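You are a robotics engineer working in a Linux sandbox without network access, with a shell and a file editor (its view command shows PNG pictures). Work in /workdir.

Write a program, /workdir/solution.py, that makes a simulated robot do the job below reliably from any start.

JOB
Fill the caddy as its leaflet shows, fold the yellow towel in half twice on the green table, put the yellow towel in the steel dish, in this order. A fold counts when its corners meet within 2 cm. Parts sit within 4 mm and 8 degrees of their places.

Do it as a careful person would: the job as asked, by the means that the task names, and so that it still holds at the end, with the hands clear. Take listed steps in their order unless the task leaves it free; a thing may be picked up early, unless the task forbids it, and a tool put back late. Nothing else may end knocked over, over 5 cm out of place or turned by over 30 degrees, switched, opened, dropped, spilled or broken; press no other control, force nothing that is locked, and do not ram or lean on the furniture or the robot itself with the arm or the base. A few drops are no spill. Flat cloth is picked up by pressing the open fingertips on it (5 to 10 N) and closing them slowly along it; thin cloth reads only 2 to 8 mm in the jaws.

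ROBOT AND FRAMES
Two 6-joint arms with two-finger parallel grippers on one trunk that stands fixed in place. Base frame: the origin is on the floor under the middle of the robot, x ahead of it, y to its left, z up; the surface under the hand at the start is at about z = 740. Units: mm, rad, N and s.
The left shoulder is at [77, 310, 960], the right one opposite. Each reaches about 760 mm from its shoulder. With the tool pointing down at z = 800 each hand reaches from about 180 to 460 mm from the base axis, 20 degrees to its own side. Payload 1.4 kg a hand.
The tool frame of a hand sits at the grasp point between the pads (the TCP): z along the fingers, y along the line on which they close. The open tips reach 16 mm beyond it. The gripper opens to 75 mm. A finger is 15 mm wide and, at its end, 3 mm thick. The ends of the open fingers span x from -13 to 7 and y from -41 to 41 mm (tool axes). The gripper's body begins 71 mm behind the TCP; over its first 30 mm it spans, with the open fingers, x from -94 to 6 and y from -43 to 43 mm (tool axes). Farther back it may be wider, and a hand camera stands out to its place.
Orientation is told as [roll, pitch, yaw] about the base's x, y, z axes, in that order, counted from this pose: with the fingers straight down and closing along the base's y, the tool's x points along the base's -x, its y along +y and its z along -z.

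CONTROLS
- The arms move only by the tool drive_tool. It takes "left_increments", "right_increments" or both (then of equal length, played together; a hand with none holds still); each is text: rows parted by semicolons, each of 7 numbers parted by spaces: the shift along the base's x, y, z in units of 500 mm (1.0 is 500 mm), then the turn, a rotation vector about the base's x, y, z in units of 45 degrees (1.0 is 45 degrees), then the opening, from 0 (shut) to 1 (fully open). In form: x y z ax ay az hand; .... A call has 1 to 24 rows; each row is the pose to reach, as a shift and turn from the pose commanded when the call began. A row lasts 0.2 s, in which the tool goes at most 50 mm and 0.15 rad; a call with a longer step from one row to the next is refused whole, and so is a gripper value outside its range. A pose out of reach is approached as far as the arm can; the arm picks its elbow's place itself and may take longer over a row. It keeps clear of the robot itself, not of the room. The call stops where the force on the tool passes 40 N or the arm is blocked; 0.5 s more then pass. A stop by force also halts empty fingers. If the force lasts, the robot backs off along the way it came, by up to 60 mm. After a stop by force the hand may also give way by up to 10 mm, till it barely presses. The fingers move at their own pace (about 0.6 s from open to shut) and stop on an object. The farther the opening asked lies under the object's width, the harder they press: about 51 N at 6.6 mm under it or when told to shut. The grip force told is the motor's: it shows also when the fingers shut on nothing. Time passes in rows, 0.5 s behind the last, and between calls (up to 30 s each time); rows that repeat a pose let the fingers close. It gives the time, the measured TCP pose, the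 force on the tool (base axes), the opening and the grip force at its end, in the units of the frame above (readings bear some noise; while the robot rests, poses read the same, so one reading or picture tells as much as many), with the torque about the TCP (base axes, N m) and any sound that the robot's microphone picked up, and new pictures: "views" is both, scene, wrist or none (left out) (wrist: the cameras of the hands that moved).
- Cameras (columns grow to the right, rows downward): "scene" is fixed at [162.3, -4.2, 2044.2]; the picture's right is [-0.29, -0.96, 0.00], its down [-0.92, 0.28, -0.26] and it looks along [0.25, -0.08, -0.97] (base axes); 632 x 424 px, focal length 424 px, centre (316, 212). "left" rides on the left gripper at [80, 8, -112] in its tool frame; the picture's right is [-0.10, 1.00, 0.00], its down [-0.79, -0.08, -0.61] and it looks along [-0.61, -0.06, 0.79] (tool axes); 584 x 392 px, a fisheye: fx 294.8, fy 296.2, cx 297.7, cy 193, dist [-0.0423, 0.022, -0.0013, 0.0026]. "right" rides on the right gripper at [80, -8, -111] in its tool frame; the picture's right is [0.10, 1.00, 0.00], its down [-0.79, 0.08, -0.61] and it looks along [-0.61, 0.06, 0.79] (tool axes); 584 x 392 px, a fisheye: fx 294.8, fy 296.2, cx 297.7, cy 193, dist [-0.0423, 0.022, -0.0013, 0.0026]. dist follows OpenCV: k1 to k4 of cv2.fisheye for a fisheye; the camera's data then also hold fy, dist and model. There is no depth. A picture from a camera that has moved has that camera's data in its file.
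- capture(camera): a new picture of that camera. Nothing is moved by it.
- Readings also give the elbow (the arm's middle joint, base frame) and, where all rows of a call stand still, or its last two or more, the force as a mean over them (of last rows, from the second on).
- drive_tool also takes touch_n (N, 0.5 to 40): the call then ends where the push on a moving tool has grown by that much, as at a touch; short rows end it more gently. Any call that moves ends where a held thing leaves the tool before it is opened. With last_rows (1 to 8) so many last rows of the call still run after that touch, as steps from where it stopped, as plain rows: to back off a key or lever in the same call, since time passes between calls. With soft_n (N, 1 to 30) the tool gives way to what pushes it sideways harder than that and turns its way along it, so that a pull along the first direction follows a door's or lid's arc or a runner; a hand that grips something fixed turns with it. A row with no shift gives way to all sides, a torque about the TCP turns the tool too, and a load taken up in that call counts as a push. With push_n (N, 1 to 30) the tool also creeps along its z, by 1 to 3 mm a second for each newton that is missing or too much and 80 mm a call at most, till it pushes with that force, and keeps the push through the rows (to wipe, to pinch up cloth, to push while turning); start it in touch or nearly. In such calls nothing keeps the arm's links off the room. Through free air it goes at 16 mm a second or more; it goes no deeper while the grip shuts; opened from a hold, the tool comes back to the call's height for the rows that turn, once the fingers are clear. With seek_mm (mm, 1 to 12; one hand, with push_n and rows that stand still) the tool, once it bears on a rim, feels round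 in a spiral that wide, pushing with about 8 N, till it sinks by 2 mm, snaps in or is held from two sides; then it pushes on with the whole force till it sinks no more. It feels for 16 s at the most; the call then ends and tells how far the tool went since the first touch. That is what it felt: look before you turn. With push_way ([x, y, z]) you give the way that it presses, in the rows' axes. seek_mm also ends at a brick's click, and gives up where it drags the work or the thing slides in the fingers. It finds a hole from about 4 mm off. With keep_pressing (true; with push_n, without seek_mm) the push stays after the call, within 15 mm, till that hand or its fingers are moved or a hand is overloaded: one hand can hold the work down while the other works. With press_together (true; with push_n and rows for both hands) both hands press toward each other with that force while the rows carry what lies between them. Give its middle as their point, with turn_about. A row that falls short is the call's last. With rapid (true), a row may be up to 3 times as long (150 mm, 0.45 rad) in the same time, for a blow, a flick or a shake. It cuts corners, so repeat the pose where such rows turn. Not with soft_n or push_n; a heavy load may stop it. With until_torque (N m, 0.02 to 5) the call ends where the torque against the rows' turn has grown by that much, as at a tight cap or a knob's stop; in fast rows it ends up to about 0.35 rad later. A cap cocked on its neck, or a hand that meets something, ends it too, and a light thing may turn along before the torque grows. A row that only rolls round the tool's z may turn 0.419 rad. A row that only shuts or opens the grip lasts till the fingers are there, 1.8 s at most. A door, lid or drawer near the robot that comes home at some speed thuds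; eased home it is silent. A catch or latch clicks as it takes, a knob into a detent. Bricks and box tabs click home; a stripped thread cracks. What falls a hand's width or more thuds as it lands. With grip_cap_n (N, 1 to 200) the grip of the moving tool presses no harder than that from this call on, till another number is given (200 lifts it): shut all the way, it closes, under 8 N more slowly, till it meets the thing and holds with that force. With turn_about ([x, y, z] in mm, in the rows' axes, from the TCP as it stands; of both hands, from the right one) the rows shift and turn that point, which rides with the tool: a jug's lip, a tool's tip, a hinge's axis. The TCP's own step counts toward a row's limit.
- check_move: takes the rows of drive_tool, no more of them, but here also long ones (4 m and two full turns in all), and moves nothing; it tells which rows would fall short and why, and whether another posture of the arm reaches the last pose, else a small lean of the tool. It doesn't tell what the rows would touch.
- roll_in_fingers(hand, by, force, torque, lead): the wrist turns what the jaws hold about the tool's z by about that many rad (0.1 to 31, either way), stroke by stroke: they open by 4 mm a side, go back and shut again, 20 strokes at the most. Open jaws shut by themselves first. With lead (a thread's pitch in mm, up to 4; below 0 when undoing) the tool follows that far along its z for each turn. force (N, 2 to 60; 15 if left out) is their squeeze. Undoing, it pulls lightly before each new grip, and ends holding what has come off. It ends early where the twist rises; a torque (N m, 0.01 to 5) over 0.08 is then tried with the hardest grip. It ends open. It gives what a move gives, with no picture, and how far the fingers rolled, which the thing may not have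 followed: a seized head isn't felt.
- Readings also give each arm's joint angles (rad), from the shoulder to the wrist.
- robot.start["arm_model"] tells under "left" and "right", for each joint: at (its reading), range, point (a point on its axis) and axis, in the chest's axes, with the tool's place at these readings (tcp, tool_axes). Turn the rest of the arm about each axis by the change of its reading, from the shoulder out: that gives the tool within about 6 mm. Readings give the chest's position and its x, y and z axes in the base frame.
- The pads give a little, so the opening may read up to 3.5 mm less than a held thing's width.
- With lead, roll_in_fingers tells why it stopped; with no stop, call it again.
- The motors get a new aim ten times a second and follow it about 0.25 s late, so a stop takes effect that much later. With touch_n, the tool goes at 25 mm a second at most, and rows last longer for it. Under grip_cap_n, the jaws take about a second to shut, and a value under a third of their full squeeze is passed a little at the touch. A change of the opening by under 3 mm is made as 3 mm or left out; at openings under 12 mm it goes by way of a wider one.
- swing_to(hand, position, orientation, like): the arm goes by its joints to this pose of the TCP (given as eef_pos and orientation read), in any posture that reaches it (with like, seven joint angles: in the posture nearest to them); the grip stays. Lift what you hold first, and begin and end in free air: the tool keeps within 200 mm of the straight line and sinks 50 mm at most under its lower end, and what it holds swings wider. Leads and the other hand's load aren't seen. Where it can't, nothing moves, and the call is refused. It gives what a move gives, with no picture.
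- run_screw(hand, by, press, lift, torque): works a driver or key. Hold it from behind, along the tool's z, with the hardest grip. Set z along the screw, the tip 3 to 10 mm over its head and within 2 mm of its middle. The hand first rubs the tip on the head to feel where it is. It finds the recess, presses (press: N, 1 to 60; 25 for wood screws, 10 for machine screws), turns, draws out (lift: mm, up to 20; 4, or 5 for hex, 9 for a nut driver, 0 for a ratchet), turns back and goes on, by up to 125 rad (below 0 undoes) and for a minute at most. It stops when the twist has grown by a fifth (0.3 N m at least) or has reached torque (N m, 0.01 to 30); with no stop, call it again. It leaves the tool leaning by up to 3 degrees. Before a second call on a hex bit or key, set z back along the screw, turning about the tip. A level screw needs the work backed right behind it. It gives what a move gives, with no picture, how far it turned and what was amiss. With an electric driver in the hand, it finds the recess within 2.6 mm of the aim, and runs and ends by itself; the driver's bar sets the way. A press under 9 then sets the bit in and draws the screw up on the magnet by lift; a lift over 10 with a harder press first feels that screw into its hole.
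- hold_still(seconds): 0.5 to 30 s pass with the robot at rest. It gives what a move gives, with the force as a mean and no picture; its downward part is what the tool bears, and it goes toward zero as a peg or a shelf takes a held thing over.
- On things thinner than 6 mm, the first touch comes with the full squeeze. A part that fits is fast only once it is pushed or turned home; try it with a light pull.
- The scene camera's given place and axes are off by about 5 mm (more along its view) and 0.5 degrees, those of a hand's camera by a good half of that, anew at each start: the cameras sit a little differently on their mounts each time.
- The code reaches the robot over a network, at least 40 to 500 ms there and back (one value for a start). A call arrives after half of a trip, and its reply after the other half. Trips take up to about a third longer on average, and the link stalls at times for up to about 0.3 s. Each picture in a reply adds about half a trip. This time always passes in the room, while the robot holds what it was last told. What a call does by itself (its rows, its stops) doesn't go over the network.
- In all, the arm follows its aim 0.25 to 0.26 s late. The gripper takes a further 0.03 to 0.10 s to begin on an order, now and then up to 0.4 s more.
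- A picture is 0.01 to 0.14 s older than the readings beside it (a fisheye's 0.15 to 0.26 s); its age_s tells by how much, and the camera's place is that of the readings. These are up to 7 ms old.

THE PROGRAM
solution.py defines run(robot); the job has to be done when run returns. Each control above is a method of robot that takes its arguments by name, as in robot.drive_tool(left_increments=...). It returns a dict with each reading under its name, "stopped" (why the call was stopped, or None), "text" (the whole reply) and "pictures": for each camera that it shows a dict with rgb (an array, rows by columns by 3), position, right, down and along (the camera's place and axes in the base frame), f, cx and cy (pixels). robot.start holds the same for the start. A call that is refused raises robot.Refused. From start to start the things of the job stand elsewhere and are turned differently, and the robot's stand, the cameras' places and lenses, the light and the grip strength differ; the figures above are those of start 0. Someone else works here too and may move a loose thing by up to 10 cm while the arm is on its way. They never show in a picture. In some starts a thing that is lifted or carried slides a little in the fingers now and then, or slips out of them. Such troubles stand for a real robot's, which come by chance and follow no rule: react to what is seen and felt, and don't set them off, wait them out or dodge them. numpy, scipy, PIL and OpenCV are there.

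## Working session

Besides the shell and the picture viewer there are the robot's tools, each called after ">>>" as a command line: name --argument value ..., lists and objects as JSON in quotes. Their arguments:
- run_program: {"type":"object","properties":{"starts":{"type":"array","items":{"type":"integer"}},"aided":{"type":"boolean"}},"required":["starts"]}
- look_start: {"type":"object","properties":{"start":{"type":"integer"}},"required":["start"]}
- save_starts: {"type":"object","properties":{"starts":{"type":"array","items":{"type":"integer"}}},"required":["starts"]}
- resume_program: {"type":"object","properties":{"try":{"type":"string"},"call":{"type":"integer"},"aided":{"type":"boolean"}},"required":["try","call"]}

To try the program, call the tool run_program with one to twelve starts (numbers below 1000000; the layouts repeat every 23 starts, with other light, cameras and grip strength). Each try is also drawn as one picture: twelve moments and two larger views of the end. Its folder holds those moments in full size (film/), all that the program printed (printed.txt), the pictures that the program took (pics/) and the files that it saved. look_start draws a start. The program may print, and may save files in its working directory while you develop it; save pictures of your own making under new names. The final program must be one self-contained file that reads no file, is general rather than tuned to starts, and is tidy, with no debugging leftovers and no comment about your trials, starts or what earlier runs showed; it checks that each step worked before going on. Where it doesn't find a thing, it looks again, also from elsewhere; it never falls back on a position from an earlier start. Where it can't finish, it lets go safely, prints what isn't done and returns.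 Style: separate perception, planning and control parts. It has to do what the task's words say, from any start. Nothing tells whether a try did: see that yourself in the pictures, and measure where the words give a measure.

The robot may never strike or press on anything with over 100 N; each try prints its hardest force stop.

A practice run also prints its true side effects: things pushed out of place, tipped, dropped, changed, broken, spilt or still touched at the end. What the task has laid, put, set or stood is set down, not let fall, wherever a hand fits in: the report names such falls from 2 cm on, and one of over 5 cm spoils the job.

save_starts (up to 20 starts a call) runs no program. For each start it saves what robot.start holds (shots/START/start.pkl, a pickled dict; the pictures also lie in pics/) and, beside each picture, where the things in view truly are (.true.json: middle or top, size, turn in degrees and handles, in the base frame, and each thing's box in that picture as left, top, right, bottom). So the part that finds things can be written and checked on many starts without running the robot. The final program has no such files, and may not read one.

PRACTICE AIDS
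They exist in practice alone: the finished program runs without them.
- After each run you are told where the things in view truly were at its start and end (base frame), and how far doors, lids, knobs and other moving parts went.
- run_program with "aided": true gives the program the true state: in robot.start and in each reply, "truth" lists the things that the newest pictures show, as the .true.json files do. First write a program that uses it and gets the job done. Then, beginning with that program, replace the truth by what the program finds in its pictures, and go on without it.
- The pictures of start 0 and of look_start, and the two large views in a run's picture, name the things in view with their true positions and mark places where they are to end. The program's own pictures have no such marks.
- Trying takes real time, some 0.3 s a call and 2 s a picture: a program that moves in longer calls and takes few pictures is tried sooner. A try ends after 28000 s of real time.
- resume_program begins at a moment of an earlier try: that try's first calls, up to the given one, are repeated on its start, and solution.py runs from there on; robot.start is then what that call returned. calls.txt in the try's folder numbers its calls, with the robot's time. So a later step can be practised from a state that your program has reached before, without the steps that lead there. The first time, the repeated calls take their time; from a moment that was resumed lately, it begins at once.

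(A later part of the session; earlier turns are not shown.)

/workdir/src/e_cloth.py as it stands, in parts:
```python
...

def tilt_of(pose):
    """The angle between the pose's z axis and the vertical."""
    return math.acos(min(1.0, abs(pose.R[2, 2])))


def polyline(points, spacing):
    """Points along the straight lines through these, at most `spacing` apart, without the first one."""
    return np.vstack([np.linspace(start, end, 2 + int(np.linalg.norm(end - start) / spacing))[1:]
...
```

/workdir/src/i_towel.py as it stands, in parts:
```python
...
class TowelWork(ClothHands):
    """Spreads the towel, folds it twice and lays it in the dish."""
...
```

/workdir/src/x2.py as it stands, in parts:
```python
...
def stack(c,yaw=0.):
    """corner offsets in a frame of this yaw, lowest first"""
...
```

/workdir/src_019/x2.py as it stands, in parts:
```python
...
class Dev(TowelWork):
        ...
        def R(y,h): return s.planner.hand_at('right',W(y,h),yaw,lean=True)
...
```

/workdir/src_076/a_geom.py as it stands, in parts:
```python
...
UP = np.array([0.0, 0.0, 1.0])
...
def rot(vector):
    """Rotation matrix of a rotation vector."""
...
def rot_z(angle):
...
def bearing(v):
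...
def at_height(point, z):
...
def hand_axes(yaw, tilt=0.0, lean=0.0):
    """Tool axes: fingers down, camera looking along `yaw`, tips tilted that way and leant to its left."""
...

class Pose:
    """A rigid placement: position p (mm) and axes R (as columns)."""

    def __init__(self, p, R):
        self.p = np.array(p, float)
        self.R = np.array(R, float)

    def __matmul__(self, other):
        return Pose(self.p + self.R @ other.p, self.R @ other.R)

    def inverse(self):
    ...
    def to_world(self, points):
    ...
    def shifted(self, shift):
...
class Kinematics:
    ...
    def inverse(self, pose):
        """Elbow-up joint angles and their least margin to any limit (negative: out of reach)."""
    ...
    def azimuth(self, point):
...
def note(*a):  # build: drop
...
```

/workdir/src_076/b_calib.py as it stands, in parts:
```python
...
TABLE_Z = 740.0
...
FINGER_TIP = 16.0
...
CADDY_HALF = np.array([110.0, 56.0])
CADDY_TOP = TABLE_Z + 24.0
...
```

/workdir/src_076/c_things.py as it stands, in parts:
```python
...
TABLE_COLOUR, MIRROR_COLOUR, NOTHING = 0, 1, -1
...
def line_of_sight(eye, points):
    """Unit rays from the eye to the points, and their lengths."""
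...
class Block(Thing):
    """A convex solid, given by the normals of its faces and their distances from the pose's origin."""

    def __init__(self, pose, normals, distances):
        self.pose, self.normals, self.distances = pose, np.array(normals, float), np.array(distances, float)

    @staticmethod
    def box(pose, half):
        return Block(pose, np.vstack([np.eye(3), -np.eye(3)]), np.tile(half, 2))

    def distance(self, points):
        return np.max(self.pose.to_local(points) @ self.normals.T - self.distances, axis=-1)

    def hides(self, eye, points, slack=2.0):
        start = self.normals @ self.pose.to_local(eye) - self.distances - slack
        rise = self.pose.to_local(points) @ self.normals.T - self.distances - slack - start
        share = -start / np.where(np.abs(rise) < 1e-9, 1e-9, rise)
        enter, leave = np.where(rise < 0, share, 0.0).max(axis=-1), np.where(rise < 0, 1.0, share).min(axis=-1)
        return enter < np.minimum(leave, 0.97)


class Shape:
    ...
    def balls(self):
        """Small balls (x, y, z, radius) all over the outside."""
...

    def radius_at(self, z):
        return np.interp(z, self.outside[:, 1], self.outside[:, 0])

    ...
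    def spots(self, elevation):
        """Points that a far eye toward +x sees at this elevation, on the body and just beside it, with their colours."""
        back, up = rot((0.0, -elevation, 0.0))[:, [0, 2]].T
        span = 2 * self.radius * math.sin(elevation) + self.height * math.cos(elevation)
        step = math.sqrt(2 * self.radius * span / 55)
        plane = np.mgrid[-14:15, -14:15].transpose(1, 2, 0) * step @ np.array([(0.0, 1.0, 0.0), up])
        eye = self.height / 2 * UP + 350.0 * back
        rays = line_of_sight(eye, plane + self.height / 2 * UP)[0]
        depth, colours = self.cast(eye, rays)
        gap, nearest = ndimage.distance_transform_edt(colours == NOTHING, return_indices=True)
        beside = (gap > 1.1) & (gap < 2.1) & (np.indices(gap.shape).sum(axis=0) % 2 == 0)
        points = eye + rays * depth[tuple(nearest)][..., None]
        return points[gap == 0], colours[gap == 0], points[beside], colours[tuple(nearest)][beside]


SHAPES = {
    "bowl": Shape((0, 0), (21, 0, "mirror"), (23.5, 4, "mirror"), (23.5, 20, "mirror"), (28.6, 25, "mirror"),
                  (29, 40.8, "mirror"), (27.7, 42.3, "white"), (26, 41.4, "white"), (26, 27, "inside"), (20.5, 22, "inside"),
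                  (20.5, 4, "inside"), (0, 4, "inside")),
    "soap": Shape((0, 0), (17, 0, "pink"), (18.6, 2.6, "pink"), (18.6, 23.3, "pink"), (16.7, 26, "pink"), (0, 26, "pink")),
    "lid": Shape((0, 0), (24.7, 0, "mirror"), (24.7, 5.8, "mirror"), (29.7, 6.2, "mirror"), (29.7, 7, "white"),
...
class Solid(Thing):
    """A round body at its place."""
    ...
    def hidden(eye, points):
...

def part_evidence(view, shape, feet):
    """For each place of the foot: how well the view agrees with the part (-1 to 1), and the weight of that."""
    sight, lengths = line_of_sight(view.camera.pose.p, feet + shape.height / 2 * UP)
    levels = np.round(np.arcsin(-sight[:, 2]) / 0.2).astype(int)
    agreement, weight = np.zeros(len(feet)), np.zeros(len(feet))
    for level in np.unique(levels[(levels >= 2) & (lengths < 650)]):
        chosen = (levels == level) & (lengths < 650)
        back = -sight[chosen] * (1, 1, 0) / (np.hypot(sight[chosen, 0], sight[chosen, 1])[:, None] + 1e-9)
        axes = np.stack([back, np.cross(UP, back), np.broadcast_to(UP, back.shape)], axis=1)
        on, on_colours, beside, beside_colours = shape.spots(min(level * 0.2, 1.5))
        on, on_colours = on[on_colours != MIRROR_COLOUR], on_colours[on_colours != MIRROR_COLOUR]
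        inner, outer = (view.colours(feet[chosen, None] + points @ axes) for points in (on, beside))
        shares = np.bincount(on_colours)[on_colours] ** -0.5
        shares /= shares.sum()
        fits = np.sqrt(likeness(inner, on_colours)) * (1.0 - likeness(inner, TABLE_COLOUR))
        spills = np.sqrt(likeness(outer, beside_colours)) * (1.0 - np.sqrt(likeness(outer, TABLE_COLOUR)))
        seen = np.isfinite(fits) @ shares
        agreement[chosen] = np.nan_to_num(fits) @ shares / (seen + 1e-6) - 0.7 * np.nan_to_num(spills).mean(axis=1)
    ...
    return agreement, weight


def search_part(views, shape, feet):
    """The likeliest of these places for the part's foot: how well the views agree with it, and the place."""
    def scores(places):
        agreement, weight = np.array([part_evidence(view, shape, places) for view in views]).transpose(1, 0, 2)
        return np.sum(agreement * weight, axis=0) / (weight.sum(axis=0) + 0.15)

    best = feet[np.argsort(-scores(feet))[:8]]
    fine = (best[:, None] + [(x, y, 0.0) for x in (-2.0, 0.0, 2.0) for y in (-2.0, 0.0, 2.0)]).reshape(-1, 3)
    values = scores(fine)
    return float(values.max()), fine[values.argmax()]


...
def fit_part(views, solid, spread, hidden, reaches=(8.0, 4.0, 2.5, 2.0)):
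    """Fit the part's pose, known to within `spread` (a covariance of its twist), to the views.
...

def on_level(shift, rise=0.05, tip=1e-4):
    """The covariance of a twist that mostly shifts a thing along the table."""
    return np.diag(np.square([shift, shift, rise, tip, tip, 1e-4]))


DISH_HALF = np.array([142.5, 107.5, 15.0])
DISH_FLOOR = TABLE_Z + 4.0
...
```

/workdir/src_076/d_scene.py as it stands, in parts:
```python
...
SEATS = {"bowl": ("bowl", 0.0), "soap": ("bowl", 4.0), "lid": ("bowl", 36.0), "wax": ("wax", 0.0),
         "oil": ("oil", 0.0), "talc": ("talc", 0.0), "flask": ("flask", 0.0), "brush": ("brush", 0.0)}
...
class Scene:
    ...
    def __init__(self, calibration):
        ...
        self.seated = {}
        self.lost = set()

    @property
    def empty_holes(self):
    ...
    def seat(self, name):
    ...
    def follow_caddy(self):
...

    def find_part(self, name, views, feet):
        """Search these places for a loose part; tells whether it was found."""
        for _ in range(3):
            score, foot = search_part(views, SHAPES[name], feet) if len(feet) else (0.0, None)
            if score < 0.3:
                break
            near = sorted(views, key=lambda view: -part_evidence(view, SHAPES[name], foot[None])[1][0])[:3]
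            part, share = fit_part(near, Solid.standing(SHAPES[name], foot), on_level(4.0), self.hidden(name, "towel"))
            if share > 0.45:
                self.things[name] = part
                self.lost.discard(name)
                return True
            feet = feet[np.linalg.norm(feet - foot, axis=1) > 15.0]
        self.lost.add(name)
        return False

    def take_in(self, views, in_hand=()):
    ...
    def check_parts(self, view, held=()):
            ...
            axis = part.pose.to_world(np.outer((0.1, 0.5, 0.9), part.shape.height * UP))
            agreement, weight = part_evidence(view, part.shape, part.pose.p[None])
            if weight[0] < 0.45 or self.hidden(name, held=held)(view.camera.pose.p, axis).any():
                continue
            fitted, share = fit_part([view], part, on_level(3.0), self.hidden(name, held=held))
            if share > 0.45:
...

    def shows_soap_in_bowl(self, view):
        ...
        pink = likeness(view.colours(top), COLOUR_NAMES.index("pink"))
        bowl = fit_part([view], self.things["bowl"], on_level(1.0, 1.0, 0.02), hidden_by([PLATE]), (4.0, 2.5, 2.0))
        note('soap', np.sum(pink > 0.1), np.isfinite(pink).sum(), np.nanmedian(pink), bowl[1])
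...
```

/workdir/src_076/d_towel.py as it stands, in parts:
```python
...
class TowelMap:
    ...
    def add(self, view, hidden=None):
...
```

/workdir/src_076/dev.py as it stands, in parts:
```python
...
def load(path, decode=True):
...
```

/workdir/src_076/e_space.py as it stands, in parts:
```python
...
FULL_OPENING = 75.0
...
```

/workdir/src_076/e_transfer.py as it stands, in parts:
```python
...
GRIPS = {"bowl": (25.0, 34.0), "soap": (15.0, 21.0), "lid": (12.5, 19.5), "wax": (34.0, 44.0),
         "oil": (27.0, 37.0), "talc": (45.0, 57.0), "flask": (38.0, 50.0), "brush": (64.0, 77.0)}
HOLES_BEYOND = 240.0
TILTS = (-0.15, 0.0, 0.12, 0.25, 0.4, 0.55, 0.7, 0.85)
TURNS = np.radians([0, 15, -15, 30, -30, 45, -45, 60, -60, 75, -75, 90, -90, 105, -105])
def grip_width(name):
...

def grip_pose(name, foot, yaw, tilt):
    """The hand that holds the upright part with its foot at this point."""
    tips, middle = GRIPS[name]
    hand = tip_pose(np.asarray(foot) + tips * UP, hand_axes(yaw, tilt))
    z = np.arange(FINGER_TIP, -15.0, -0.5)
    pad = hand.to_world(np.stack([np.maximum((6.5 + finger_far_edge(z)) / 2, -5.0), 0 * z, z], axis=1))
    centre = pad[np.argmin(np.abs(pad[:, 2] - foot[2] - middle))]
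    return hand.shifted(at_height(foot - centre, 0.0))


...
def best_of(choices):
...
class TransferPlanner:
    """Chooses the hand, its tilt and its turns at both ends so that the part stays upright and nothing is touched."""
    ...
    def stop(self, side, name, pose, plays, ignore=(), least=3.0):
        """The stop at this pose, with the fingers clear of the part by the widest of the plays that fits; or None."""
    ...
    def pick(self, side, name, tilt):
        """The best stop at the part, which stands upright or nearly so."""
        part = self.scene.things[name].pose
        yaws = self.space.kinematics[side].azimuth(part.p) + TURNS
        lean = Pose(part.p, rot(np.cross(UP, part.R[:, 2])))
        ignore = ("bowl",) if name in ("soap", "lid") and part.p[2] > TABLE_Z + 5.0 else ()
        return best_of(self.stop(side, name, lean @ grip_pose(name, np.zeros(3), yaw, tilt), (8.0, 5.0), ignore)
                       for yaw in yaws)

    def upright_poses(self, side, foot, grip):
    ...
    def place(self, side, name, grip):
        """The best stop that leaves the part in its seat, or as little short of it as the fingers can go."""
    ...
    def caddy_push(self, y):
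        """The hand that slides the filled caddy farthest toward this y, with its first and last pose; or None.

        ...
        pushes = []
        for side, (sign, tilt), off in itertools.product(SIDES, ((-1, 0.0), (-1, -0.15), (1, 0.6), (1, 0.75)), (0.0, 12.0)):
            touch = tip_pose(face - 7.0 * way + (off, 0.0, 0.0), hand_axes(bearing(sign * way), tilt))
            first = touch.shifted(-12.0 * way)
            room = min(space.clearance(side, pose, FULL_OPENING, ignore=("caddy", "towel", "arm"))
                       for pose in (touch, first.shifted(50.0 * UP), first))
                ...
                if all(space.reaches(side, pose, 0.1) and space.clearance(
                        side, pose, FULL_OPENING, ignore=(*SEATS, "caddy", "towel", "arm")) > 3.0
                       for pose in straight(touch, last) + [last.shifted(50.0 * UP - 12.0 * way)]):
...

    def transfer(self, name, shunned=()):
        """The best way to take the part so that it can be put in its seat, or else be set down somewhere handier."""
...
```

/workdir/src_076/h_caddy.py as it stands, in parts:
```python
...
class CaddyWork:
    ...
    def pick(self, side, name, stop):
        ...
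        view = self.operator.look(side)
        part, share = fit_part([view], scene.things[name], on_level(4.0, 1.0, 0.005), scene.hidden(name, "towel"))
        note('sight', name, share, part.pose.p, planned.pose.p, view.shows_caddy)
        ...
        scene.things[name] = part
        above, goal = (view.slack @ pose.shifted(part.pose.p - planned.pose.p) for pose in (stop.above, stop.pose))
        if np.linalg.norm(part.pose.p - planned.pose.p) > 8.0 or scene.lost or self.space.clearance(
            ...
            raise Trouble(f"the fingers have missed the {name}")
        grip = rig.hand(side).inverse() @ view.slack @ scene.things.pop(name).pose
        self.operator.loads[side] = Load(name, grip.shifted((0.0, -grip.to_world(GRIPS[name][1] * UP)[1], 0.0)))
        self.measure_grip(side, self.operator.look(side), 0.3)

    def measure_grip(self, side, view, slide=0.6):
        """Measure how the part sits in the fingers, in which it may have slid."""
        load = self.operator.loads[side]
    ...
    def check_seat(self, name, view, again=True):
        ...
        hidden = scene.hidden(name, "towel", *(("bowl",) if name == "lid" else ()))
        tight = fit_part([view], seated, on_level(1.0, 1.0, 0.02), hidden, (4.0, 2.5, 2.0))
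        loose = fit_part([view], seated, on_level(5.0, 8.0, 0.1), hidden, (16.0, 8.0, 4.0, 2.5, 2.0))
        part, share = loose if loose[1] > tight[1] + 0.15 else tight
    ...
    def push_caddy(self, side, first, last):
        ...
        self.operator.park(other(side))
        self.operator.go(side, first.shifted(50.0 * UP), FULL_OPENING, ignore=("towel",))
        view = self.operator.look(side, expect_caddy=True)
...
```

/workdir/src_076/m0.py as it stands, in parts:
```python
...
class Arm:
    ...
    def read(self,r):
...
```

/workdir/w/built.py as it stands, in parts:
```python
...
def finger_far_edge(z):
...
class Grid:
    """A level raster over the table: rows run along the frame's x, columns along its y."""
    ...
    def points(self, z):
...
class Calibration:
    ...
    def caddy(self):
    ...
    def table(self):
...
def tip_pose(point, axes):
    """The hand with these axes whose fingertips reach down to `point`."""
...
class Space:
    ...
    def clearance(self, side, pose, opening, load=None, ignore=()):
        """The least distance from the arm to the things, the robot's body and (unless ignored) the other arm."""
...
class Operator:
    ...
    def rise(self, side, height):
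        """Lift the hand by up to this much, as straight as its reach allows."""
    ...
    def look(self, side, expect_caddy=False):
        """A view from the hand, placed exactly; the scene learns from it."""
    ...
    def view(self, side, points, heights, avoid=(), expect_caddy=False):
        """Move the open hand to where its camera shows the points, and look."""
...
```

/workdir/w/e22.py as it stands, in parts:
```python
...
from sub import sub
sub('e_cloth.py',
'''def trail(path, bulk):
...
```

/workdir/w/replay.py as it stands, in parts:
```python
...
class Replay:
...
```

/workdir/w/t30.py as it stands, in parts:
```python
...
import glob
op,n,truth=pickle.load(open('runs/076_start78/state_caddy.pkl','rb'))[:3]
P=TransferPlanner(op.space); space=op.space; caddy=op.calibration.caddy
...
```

```bash
cd /workdir; cp -r src src_080pre; cat > w/e23.py <<'EOF'
import sys; sys.path.insert(0,'w'); from sub import sub
sub('e_cloth.py','''def tilt_of(pose):
    """The angle between the pose's z axis and the vertical."""
    return math.acos(min(1.0, abs(pose.R[2, 2])))


''','')
sub('a_geom.py','''class Pose:
''','''def tilt_of(pose):
    """The angle between the pose's z axis and the vertical."""
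    return math.acos(min(1.0, abs(pose.R[2, 2])))


class Pose:
''')
sub('c_things.py',
'''    def radius_at(self, z):
''','''    def lying(self, yaw):
        """The pose in which the body rests on its side on the level z = 0, with its middle over the origin."""
        hull = cv2.convexHull(np.vstack([self.outside, (0.0, self.height)]).astype(np.float32))[:, 0].astype(float)
        sides = [(a, b) if a[1] < b[1] else (b, a) for a, b in zip(hull, np.roll(hull, 1, axis=0)) if min(a[0], b[0]) > 0]
        low, high = max(sides, key=lambda side: np.linalg.norm(side[1] - side[0]))
        axes = rot_z(yaw) @ rot((0.0, math.pi / 2 - math.atan2(*(high - low)), 0.0))
        return Pose(at_height(-self.height / 2 * axes[:, 2], -axes[2] @ (low[0], 0.0, low[1])), axes)

    def radius_at(self, z):
''',
'span = 2 * self.radius * math.sin(elevation) + self.height','span = 2 * self.radius * abs(math.sin(elevation)) + self.height',
'''    @staticmethod
    def standing(shape, point, z=TABLE_Z):
        return Solid(shape, Pose(at_height(point, z), np.eye(3)))
''','''    @staticmethod
    def standing(shape, point, z=TABLE_Z):
        return Solid(shape, Pose(at_height(point, z), np.eye(3)))

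    @property
    def is_lying(self):
        return self.pose.R[2, 2] < 0.7

    def play(self, shift, rise=0.05, tip=1e-4):
        """The covariance of a twist that mostly moves the body along the table."""
        return np.diag(np.square([shift, shift, rise, tip, tip, 0.025 * shift if self.is_lying else 1e-4]))
''',
'''def part_evidence(view, shape, feet):
    """For each place of the foot: how well the view agrees with the part (-1 to 1), and the weight of that."""
    sight, lengths = line_of_sight(view.camera.pose.p, feet + shape.height / 2 * UP)
    levels = np.round(np.arcsin(-sight[:, 2]) / 0.2).astype(int)
    agreement, weight = np.zeros(len(feet)), np.zeros(len(feet))
    for level in np.unique(levels[(levels >= 2) & (lengths < 650)]):
        chosen = (levels == level) & (lengths < 650)
        back = -sight[chosen] * (1, 1, 0) / (np.hypot(sight[chosen, 0], sight[chosen, 1])[:, None] + 1e-9)
        axes = np.stack([back, np.cross(UP, back), np.broadcast_to(UP, back.shape)], axis=1)
        on, on_colours, beside, beside_colours = shape.spots(min(level * 0.2, 1.5))
        on, on_colours = on[on_colours != MIRROR_COLOUR], on_colours[on_colours != MIRROR_COLOUR]
''','''def part_evidence(view, part, shifts=np.zeros((1, 3))):
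    """For each shift of the part: how well the view agrees with it (-1 to 1), and the weight of that."""
    shape, feet = part.shape, part.pose.p + shifts
    sight, lengths = line_of_sight(view.camera.pose.p, feet + shape.height / 2 * part.pose.R[:, 2])
    in_sight, sight = (sight[:, 2] < -0.3) & (lengths < 650), sight @ part.pose.R
    levels = np.round(np.arcsin(np.clip(-sight[:, 2], -1.0, 1.0)) / 0.2).astype(int)
    agreement, weight = np.zeros(len(feet)), np.zeros(len(feet))
    for level in np.unique(levels[in_sight]):
        chosen = (levels == level) & in_sight
        back = -sight[chosen] * (1, 1, 0) / (np.hypot(sight[chosen, 0], sight[chosen, 1])[:, None] + 1e-9)
        axes = np.stack([back, np.cross(UP, back), np.broadcast_to(UP, back.shape)], axis=1) @ part.pose.R.T
        on, on_colours, beside, beside_colours = shape.spots(float(np.clip(level * 0.2, -1.5, 1.5)))
        if np.any(on_colours != MIRROR_COLOUR):
            on, on_colours = on[on_colours != MIRROR_COLOUR], on_colours[on_colours != MIRROR_COLOUR]
''',
'''def search_part(views, shape, feet):
    """The likeliest of these places for the part's foot: how well the views agree with it, and the place."""
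    def scores(places):
        agreement, weight = np.array([part_evidence(view, shape, places) for view in views]).transpose(1, 0, 2)
        return np.sum(agreement * weight, axis=0) / (weight.sum(axis=0) + 0.15)

    best = feet[np.argsort(-scores(feet))[:8]]
    fine = (best[:, None] + [(x, y, 0.0) for x in (-2.0, 0.0, 2.0) for y in (-2.0, 0.0, 2.0)]).reshape(-1, 3)
    values = scores(fine)
    return float(values.max()), fine[values.argmax()]
''','''def search_part(views, part, places):
    """The likeliest of these places for a part that rests at the origin: how well the views agree with it, and the part there."""
    def scores(shifts):
        agreement, weight = np.array([part_evidence(view, part, shifts) for view in views]).transpose(1, 0, 2)
        return np.sum(agreement * weight, axis=0) / (weight.sum(axis=0) + 0.15)

    best = places[np.argsort(-scores(places))[:8]]
    fine = (best[:, None] + [(x, y, 0.0) for x in (-2.0, 0.0, 2.0) for y in (-2.0, 0.0, 2.0)]).reshape(-1, 3)
    values = scores(fine)
    return float(values.max()), Solid(part.shape, part.pose.shifted(fine[values.argmax()]))
''',
'''def on_level(shift, rise=0.05, tip=1e-4):
    """The covariance of a twist that mostly shifts a thing along the table."""
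    return np.diag(np.square([shift, shift, rise, tip, tip, 1e-4]))


''','')
sub('d_scene.py',
'''    def find_part(self, name, views, feet):
        """Search these places for a loose part; tells whether it was found."""
        for _ in range(3):
            score, foot = search_part(views, SHAPES[name], feet) if len(feet) else (0.0, None)
            if score < 0.3:
                break
            near = sorted(views, key=lambda view: -part_evidence(view, SHAPES[name], foot[None])[1][0])[:3]
            part, share = fit_part(near, Solid.standing(SHAPES[name], foot), on_level(4.0), self.hidden(name, "towel"))
            if share > 0.45:
                self.things[name] = part
                self.lost.discard(name)
                return True
            feet = feet[np.linalg.norm(feet - foot, axis=1) > 15.0]
        self.lost.add(name)
        return False
''','''    def match_part(self, name, views, places, stances):
        """The part at that of these places and stances which the views bear out, and how well they do; or (None, 0)."""
        for _ in range(3):
            searches = [search_part(views, Solid(SHAPES[name], stance), places) for stance in stances if len(places)]
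            score, rough = max(searches, key=lambda search: search[0], default=(0.0, None))
            if score < 0.3:
                break
            near = sorted(views, key=lambda view: -part_evidence(view, rough)[1][0])[:3]
            part, share = fit_part(near, rough, rough.play(4.0), self.hidden(name, "towel"))
            if name in self.dropped: note('match', name, score, share, part.pose.p, part.pose.R[:, 2] * 10)  # build: drop
            if share > 0.45:
                return part, share + score
            places = places[np.linalg.norm((places - rough.pose.to_world(rough.shape.height / 2 * UP))[:, :2], axis=1) > 15.0]
        return None, 0.0

    def find_part(self, name, views, feet):
        """Search these places for a loose part, and tell whether it was found. A dropped one may lie, or stand on the caddy."""
        upright = [Pose(np.zeros(3), np.eye(3))]
        searches = [(feet, upright)]
        if name in self.dropped:
            perches = Grid(-CADDY_HALF, CADDY_HALF, 5.0, self.calibration.caddy).points(CADDY_TOP).reshape(-1, 3)
            lying = [SHAPES[name].lying(yaw) for yaw in np.radians(np.arange(0.0, 360.0, 15.0))]
            searches += [(np.vstack([perches, self.seat(name).p]), upright), (np.vstack([feet[::2], perches[::2]]), lying)]
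        part = max((self.match_part(name, views, *search) for search in searches), key=lambda match: match[1])[0]
        if part is None:
            self.lost.add(name)
        else:
            self.things[name] = part
            self.lost.discard(name)
        return part is not None
''',
'''        self.lost = set()

''','''        self.lost, self.dropped = set(), set()

''',
'part_evidence(view, part.shape, part.pose.p[None])','part_evidence(view, part)',
'on_level(3.0)','part.play(3.0)',
'''fit_part([view], self.things["bowl"], on_level(1.0, 1.0, 0.02),''','''fit_part([view], self.things["bowl"], self.things["bowl"].play(1.0, 1.0, 0.02),''')
sub('e_transfer.py',
'''def grip_pose(name, foot, yaw, tilt):
    """The hand that holds the upright part with its foot at this point."""
    tips, middle = GRIPS[name]
    hand = tip_pose(np.asarray(foot) + tips * UP, hand_axes(yaw, tilt))
    z = np.arange(FINGER_TIP, -15.0, -0.5)
    pad = hand.to_world(np.stack([np.maximum((6.5 + finger_far_edge(z)) / 2, -5.0), 0 * z, z], axis=1))
    centre = pad[np.argmin(np.abs(pad[:, 2] - foot[2] - middle))]
    return hand.shifted(at_height(foot - centre, 0.0))
''','''def grip_pose(point, depth, axes):
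    """The hand with these axes that has the point between the middles of its pads, and its fingertips `depth` lower."""
    hand = tip_pose(point - depth * UP, axes)
    z = np.arange(FINGER_TIP, -15.0, -0.5)
    pad = hand.to_world(np.stack([np.maximum((6.5 + finger_far_edge(z)) / 2, -5.0), 0 * z, z], axis=1))
    return hand.shifted(at_height(point - pad[np.argmin(np.abs(pad[:, 2] - point[2]))], 0.0))
''',
'''        """The best stop at the part, which stands upright or nearly so."""
        part = self.scene.things[name].pose
        yaws = self.space.kinematics[side].azimuth(part.p) + TURNS
        lean = Pose(part.p, rot(np.cross(UP, part.R[:, 2])))
        ignore = ("bowl",) if name in ("soap", "lid") and part.p[2] > TABLE_Z + 5.0 else ()
        return best_of(self.stop(side, name, lean @ grip_pose(name, np.zeros(3), yaw, tilt), (8.0, 5.0), ignore)
                       for yaw in yaws)
''','''        """The best stop at the part with this tilt of the hand; at a lying part, the tilt is toward its foot."""
        part, (tips, middle) = self.scene.things[name].pose, GRIPS[name]
        ignore = ("bowl",) if name in ("soap", "lid") and part.p[2] > TABLE_Z + 5.0 else ()
        if self.scene.things[name].is_lying:
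            point, depth = part.to_world((middle + 2.0) * UP), min(grip_width(name) / 2 - 3.0, 12.0)
            poses = [grip_pose(point, depth, hand_axes(bearing(-sign * part.R[:, 2]), sign * tilt)) for sign in (1.0, -1.0)]
        else:
            lean = Pose(part.p, rot(np.cross(UP, part.R[:, 2])))
            poses = [lean @ grip_pose(middle * UP, middle - tips, hand_axes(yaw, tilt))
                     for yaw in self.space.kinematics[side].azimuth(part.p) + TURNS]
        return best_of(self.stop(side, name, pose, (8.0, 5.0), ignore) for pose in poses)
''',
'''((-1, 0.0), (-1, -0.15), (1, 0.6), (1, 0.75)), (0.0, 12.0)):''','''((-1, 0.0), (-1, -0.15), (1, 0.6), (1, 0.75)), (0.0, 12.0, 20.0)):''',
'''space.clearance(side, pose, FULL_OPENING, ignore=("caddy", "towel", "arm"))''','''space.clearance(side, pose, PUSH_OPENING, ignore=("caddy", "towel", "arm"))''',
'''side, pose, FULL_OPENING, ignore=(*SEATS''','''side, pose, PUSH_OPENING, ignore=(*SEATS''',
'''HOLES_BEYOND = 240.0
''','''HOLES_BEYOND, PUSH_OPENING = 240.0, 64.0
''')
sub('h_caddy.py',
'fit_part([view], scene.things[name], on_level(4.0, 1.0, 0.005)','fit_part([view], scene.things[name], planned.play(4.0, 1.0, 0.005)',
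'view.slack @ pose.shifted(part.pose.p - planned.pose.p) for','view.slack @ part.pose @ planned.pose.inverse() @ pose for',
'seated, on_level(1.0, 1.0, 0.02)','seated, seated.play(1.0, 1.0, 0.02)',
'seated, on_level(5.0, 8.0, 0.1)','seated, seated.play(5.0, 8.0, 0.1)',
'first.shifted(50.0 * UP), FULL_OPENING','first.shifted(50.0 * UP), PUSH_OPENING',
'''        grip = rig.hand(side).inverse() @ view.slack @ scene.things.pop(name).pose
''','''        scene.dropped.add(name)
        grip = rig.hand(side).inverse() @ view.slack @ scene.things.pop(name).pose
''',
'''        self.measure_grip(side, self.operator.look(side), 0.3)
''','''        self.measure_grip(side, self.operator.look(side), 0.3)
        if part.is_lying:
            self.operator.rise(side, 60.0)
''')
EOF
python w/e23.py; sed -i 's/self\.dropped/self.handled/g; s/scene\.dropped/scene.handled/g; s/A dropped one may lie, or stand on the caddy/One that was handled may lie, or be on the caddy/' src/d_scene.py src/h_caddy.py; grep -n "on_level\|grip_pose\|handled" src/[a-j]*.py; grep -n "class Grid" -A25 src/a_geom.py
cat > w/t31.py <<'EOF'
import sys,time; sys.path.insert(0,'src')
from x2 import *
for n,s in SHAPES.items(): P=s.lying(0.); print(n,P.p,P.R[:,2], P.to_world(s.balls()[:,:3])[:,2].min())
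op,n,truth=pickle.load(open('runs/076_start78/state_caddy.pkl','rb'))[:3]
P=TransferPlanner(op.space); print(P.caddy_push(270.))
op,n,truth=pickle.load(open('runs/076_start79/state_caddy.pkl','rb'))[:3]
P=TransferPlanner(op.space); sc=op.scene; print(sc.calibration.caddy.p); sc.things.pop('towel')
for name in ('flask','wax','bowl','soap'):
  keep=dict(sc.seated); order=list(SEATS)
  for k in order[order.index(name):]: sc.seated.pop(k); sc.things.pop(k)
  for pos in ((330,20),(430,200),(300,380),(480,0)):
    out=''
    for yaw in range(0,360,30):
        sc.things[name]=Solid(SHAPES[name],SHAPES[name].lying(math.radians(yaw)).shifted((*pos,TABLE_Z)))
        t=P.transfer(name); out+=' --' if t is None else ' %s%d'%(t.side[0],tilt_of(t.pick.pose)*10)
    print(name,pos,out)
  sc.seated=keep; sc.follow_caddy()
EOF
time python w/t31.py
```

```text
src/d_scene.py:26:        self.lost, self.handled = set(), set()
src/d_scene.py:88:            if name in self.handled: note('match', name, score, share, part.pose.p, part.pose.R[:, 2] * 10)  # build: drop
src/d_scene.py:95:        """Search these places for a loose part, and tell whether it was found. One that was handled may lie, or be on the caddy."""
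src/d_scene.py:98:        if name in self.handled:
src/e_transfer.py:18:def grip_pose(point, depth, axes):
src/e_transfer.py:75:            poses = [grip_pose(point, depth, hand_axes(bearing(-sign * part.R[:, 2]), sign * tilt)) for sign in (1.0, -1.0)]
src/e_transfer.py:78:            poses = [lean @ grip_pose(middle * UP, middle - tips, hand_axes(yaw, tilt))
src/h_caddy.py:80:        scene.handled.add(name)
bowl [-20.6  -0.   21.9] [1.  0.  0.2] 0.9643736627433448
soap [-13.   -0.   18.6] [1. 0. 0.] 1.0000003814697251
lid [-8.  -0.  23.8] [ 0.6  0.  -0.8] 0.6175344164598116
wax [-27.9  -0.   10.9] [1. 0. 0.] 0.9999996185302731
oil [-31.9  -0.   11.4] [1. 0. 0.] 0.9999996185302731
talc [-37.5  -0.   14. ] [1. 0. 0.] 0.999532954734244
flask [-45.  -0.  18.] [1. 0. 0.] 1.0
brush [-45.5  -0.   15. ] [1. 0. 0.] 1.0554795843340443
('left', <a_geom.Pose object at 0x7f2b9964a090>, <a_geom.Pose object at 0x7f2b996745f0>)
[285.4 224.5 764. ]
flask (330, 20)  -- l5 l6 l6 -- l5 -- l5 l5 r6 r6 r5
flask (430, 200)  -- -- l5 l6 l6 l5 l5 -- l6 l5 l3 --
flask (300, 380)  l5 l5 l5 l6 l6 -- -- -- l6 l5 -- l3
flask (480, 0)  -- -- -- l6 l6 l6 l6 l6 r6 r6 -- --
wax (330, 20)  -- l5 l5 l5 l5 -- -- -- l5 r6 r6 r5
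wax (430, 200)  -- -- l5 l6 l5 -- l5 l5 l5 l5 -- --
wax (300, 380)  l5 l5 l5 l6 l6 -- -- -- -- l5 -- --
wax (480, 0)  -- -- l5 l5 l5 l5 l5 l5 r6 r6 r5 --
bowl (330, 20)  l3 l3 l3 l3 l3 l3 -- l3 l3 l3 r5 r3
bowl (430, 200)  -- l3 l3 l3 l3 l3 l3 l3 l3 l3 l3 --
bowl (300, 380)  l3 l3 l3 l3 l3 -- -- -- l3 l3 l3 --
bowl (480, 0)  -- -- l3 l3 l3 l3 l3 l3 r5 r5 -- --
soap (330, 20)  -- l5 l8 l6 r3 r3 -- l5 l5 r8 r8 r3
soap (430, 200)  -- -- l5 l8 l6 l6 l6 l6 l8 l5 -- --
soap (300, 380)  l5 l5 l5 l5 l5 -- -- -- l6 l6 -- --
soap (480, 0)  -- -- l6 l8 l8 l6 l8 l8 r8 r8 -- --
real	1m14.400s
user	1m14.415s
sys	0m0.084s
```

```bash
cd /workdir; nproc; free -g | head -2; cat > solution.py <<'EOF'
import time
def run(robot):
    t=time.time(); robot.hold_still(seconds=20); print('WALL',round(t%10000),round(time.time()%10000))
EOF
```

```text
2
               total        used        free      shared  buff/cache   available
Mem:               3           0           3           0           0           3
```

>>> run_program --starts '[1]' --aided true

```text
start 1: the program ran to its end; ended at 21 s after 1 calls; force stops 0; side effects: none; picture: runs/080_start1/film.png
truly, at the start (base frame, mm): wooden caddy middle [309.0, 180.0, 752.0], turned -78.0 degrees; lather bowl middle [487.0, 249.0, 761.0], turned 110.0 degrees; lather brush middle [465.0, -29.0, 785.0], turned 94.0 degrees; wax stick middle [561.0, 193.0, 768.0], turned 100.0 degrees; aftershave flask middle [567.0, 126.0, 785.0], turned -138.0 degrees; talc shaker middle [569.0, -48.0, 777.0], turned -23.0 degrees; beard oil middle [420.0, 159.0, 772.0], turned 154.0 degrees; soap cake middle [384.0, -2.0, 753.0], turned -22.0 degrees; bowl lid middle [522.0, 345.0, 753.0], turned 145.0 degrees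; yellow towel middle [526.0, -230.0, 760.0], its own corners [[513.0, -151.0, 743.0], [453.0, -301.0, 745.0], [591.0, -372.0, 743.0], [607.0, -180.0, 743.0]], 30% lying open; green table top [560.0, -200.0, 740.0], turned -90.0 degrees; steel dish top [395.0, -585.0, 744.0], turned -90.0 degrees; steel dish middle [395.0, -585.0, 755.0], turned -90.0 degrees; label feeder middle [441.0, 780.0, 777.0], turned -90.0 degrees
truly, at the end (base frame, mm): wooden caddy middle [309.0, 180.0, 752.0], turned -78.0 degrees; lather bowl middle [487.0, 249.0, 761.0], turned 110.0 degrees; lather brush middle [465.0, -29.0, 785.0], turned 94.0 degrees; wax stick middle [561.0, 193.0, 768.0], turned 100.0 degrees; aftershave flask middle [567.0, 126.0, 785.0], turned -138.0 degrees; talc shaker middle [569.0, -48.0, 777.0], turned -23.0 degrees; beard oil middle [420.0, 159.0, 772.0], turned 154.0 degrees; soap cake middle [384.0, -2.0, 753.0], turned -22.0 degrees; bowl lid middle [522.0, 345.0, 753.0], turned 145.0 degrees; yellow towel middle [526.0, -230.0, 760.0], its own corners [[513.0, -151.0, 743.0], [453.0, -301.0, 745.0], [591.0, -372.0, 743.0], [607.0, -180.0, 743.0]], 30% lying open; green table top [560.0, -200.0, 740.0], turned -90.0 degrees; steel dish top [395.0, -585.0, 744.0], turned -90.0 degrees; steel dish middle [395.0, -585.0, 755.0], turned -90.0 degrees; label feeder middle [441.0, 780.0, 777.0], turned -90.0 degrees
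WALL 6262 6273
```

>>> run_program --starts '[2]' --aided true

```text
start 2: the program ran to its end; ended at 21 s after 1 calls; force stops 0; side effects: none; picture: runs/081_start2/film.png
truly, at the start (base frame, mm): wooden caddy middle [283.0, 381.0, 752.0], turned -86.0 degrees; lather bowl middle [460.0, 121.0, 761.0], turned 58.0 degrees; lather brush middle [609.0, 392.0, 785.0], turned 142.0 degrees; wax stick middle [381.0, 330.0, 768.0], turned -40.0 degrees; aftershave flask middle [372.0, 179.0, 785.0], turned 4.0 degrees; talc shaker middle [450.0, 227.0, 777.0], turned -47.0 degrees; beard oil middle [610.0, 101.0, 772.0], turned -171.0 degrees; soap cake middle [438.0, 490.0, 753.0], turned 62.0 degrees; bowl lid middle [594.0, 517.0, 753.0], turned -39.0 degrees; yellow towel middle [476.0, -36.0, 758.0], its own corners [[421.0, 38.0, 748.0], [397.0, -118.0, 749.0], [562.0, -187.0, 743.0], [539.0, 10.0, 743.0]], 36% lying open; green table top [560.0, 0.0, 740.0], turned -90.0 degrees; steel dish top [395.0, -385.0, 744.0], turned -90.0 degrees; steel dish middle [395.0, -385.0, 755.0], turned -90.0 degrees
truly, at the end (base frame, mm): wooden caddy middle [283.0, 381.0, 752.0], turned -86.0 degrees; lather bowl middle [460.0, 121.0, 761.0], turned 58.0 degrees; lather brush middle [609.0, 392.0, 785.0], turned 142.0 degrees; wax stick middle [381.0, 330.0, 768.0], turned -40.0 degrees; aftershave flask middle [372.0, 179.0, 785.0], turned 4.0 degrees; talc shaker middle [450.0, 227.0, 777.0], turned -47.0 degrees; beard oil middle [610.0, 101.0, 772.0], turned -171.0 degrees; soap cake middle [438.0, 490.0, 753.0], turned 62.0 degrees; bowl lid middle [594.0, 517.0, 753.0], turned -39.0 degrees; yellow towel middle [476.0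, -36.0, 758.0], its own corners [[421.0, 38.0, 748.0], [397.0, -118.0, 749.0], [562.0, -187.0, 743.0], [539.0, 10.0, 743.0]], 36% lying open; green table top [560.0, 0.0, 740.0], turned -90.0 degrees; steel dish top [395.0, -385.0, 744.0], turned -90.0 degrees; steel dish middle [395.0, -385.0, 755.0], turned -90.0 degrees
WALL 6315 6332
```

```bash
cd /workdir; cat w/replay.py; sed -n 1,12p runs/076_start71/calls.txt; sed -n 300,312p runs/076_start71/calls.txt; tail -2 runs/076_start71/calls.txt; ls -la --time-style=full-iso runs/076_start71 | awk '{print $7,$9}' | grep state | head -30
```

```text
"""replay a logged run offline with the current code; stops where the call names differ"""
import sys,os,pickle; sys.path.insert(0,'/workdir/src'); sys.path.insert(0,'/workdir/w')
import dev,numpy as np
class End(Exception): pass
class Replay:
    class Refused(Exception): pass
    def __init__(s,run,n=0,last=10**9):
        s.L={l[0]:l for l in dev.load(f'/workdir/runs/{run}/log.pkl')}; s.n=n; s.start=s.L[min(s.L)][3]; s.truth={}; s.last_=last
        for k in sorted(s.L):
            if k<=n: s._t(s.L[k][3])
        dev.REC[0]=s
    def _t(s,r):
        for th in r.get('truth') or []: s.truth[th['name']]=dict(th,call=s.n)
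    def __getattr__(s,name):
        if name.startswith('_'): raise AttributeError(name)
        def call(**kw):
            s.n+=1
            if s.n not in s.L or s.n>s.last_: raise End(s.n)
            l=s.L[s.n]
            if l[1]!=name: raise End(f'{s.n}: {name} vs logged {l[1]}')
            s._t(l[3]); return l[3]
        return call
1 5.3 s drive_tool
2 6.3 s hold_still
3 6.4 s capture
4 6.5 s capture
5 8.3 s drive_tool
6 9.4 s hold_still
7 9.4 s capture
8 9.6 s capture
9 12.5 s drive_tool
10 13.6 s hold_still
11 13.6 s capture
12 13.8 s capture
300 497.6 s drive_tool
301 498.7 s hold_still
302 498.8 s capture
303 499.0 s capture
304 501.1 s drive_tool
305 502.1 s hold_still
306 502.2 s capture
307 502.4 s capture
308 503.7 s drive_tool
309 504.7 s drive_tool
310 505.7 s drive_tool
311 507.0 s drive_tool
312 509.2 s drive_tool
653 1070.8 s capture
654 1073.7 s drive_tool
06:23:45.006256944 state_caddy.pkl
06:23:45.007389634 state_r168.pkl
06:24:46.844916494 state_r191.pkl
06:27:43.385194365 state_r232.pkl
06:29:07.156760793 state_r258.pkl
06:32:32.108449586 state_r315.pkl
06:35:18.282971463 state_r361.pkl
06:36:37.936996016 state_r384.pkl
06:39:21.476054389 state_r417.pkl
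06:42:02.527832947 state_r459.pkl
06:45:21.274550386 state_r502.pkl
06:48:54.355850317 state_r563.pkl
06:52:40.683144116 state_r613.pkl
06:55:22.914420442 state_r647.pkl
```

```bash
cd /workdir; mkdir -p /tmp/prof; cat > w/prof.py <<'EOF'
import sys,os,time,cProfile,pstats
sys.path.insert(0,'/workdir/src_076'); os.chdir('/tmp/prof')
import dev,numpy as np,cv2
cv2.setNumThreads(1)
from j_job import *
import j_job
src=open('/workdir/w/replay.py').read().split('import dev,numpy as np')[1]; exec(src)
from x2 import Dev
class D(Dev):
    def log_map(s,*a): pass
    def advance(s): return TowelWork.advance(s)
j_job.TowelWork=D
R=Replay('076_start71')
t=time.process_time()
pr=cProfile.Profile(); 
try: pr.runcall(j_job.run,R)
except End as e: print('END',e)
print(R.n,time.process_time()-t)
pstats.Stats(pr).sort_stats('cumtime').print_stats(45)
EOF
OMP_NUM_THREADS=1 python w/prof.py 2>&1 | cut -c1-150 | sed 's#/workdir/src_076/##' | tail -56
```

```text
Done.
654 46.529996667
         29785105 function calls (29653987 primitive calls) in 46.537 seconds

   Ordered by: cumulative time
   List reduced from 910 to 45 due to restriction <45>

   ncalls  tottime  percall  cumtime  percall filename:lineno(function)
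        1    0.000    0.000   46.537   46.537 j_job.py:44(run)
        1    0.000    0.000   46.480   46.480 j_job.py:21(do)
        1    0.000    0.000   27.765   27.765 i_towel.py:572(finish)
       13    0.005    0.000   27.765    2.136 /workdir/w/prof.py:11(advance)
       13    0.000    0.000   27.759    2.135 i_towel.py:547(advance)
       13    0.000    0.000   12.722    0.979 i_towel.py:534(find_towel)
       13    0.003    0.000   12.722    0.979 i_towel.py:23(map_towel)
        1    0.000    0.000   12.134   12.134 h_caddy.py:339(fill)
        8    0.000    0.000   12.134    1.517 h_caddy.py:314(install)
     1566    0.080    0.000   10.032    0.006 c_things.py:205(hidden)
       74    0.224    0.003    8.684    0.117 d_towel.py:82(add)
    10772    0.147    0.000    8.674    0.001 e_space.py:85(clearance)
      113    0.001    0.000    7.884    0.070 g_moves.py:76(look)
      144    0.001    0.000    7.814    0.054 d_scene.py:45(align)
      144    0.010    0.000    7.798    0.054 b_calib.py:468(absorb)
275970/224860    0.046    0.000    7.105    0.000 {built-in method builtins.max}
   781452    6.914    0.000    6.914    0.000 {method 'reduce' of 'numpy.ufunc' objects}
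      250    0.000    0.000    6.874    0.027 e_transfer.py:41(best_of)
       45    0.004    0.000    6.794    0.151 g_moves.py:86(view)
     3231    0.025    0.000    6.745    0.002 e_transfer.py:51(stop)
   788777    3.752    0.000    6.617    0.000 a_geom.py:32(rot)
        1    0.000    0.000    6.581    6.581 j_job.py:13(look_round)
        1    0.000    0.000    6.581    6.581 g_moves.py:95(survey)
      155    0.044    0.000    6.433    0.042 b_calib.py:435(_match)
        1    0.001    0.001    6.421    6.421 d_scene.py:95(take_in)
     8671    0.036    0.000    6.385    0.001 b_calib.py:407(reading_for)
        8    0.001    0.000    6.228    0.778 e_transfer.py:167(transfer)
     8500    0.354    0.000    5.950    0.001 c_things.py:192(hides)
310883/251716    0.062    0.000    5.873    0.000 {built-in method builtins.min}
    55088    2.439    0.000    5.698    0.000 a_geom.py:123(chain)
    18805    0.019    0.000    5.670    0.000 b_calib.py:404(true_tool)
    18805    0.159    0.000    5.651    0.000 b_calib.py:342(true_tool)
        7    0.000    0.000    5.644    0.806 i_towel.py:244(spread)
        9    0.015    0.002    5.371    0.597 e_cloth.py:486(site)
     7592    0.008    0.000    5.198    0.001 e_transfer.py:60(<genexpr>)
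    24772    0.015    0.000    5.087    0.000 e_space.py:58(reaches)
       66    0.001    0.000    5.051    0.077 e_transfer.py:86(place)
  456/440    0.001    0.000    4.975    0.011 {built-in method builtins.all}
        7    0.001    0.000    4.833    0.690 e_cloth.py:516(flat_site)
      664    0.006    0.000    4.725    0.007 e_cloth.py:475(hem_hands)
    83463    1.569    0.000    4.664    0.000 a_geom.py:138(inverse)
     1871    0.055    0.000    4.447    0.002 e_cloth.py:245(hand_at)
       93    0.002    0.000    4.337    0.047 g_moves.py:40(go)
      694    0.001    0.000    4.332    0.006 e_cloth.py:501(<genexpr>)
        8    0.000    0.000    3.830    0.479 h_caddy.py:183(put)
```

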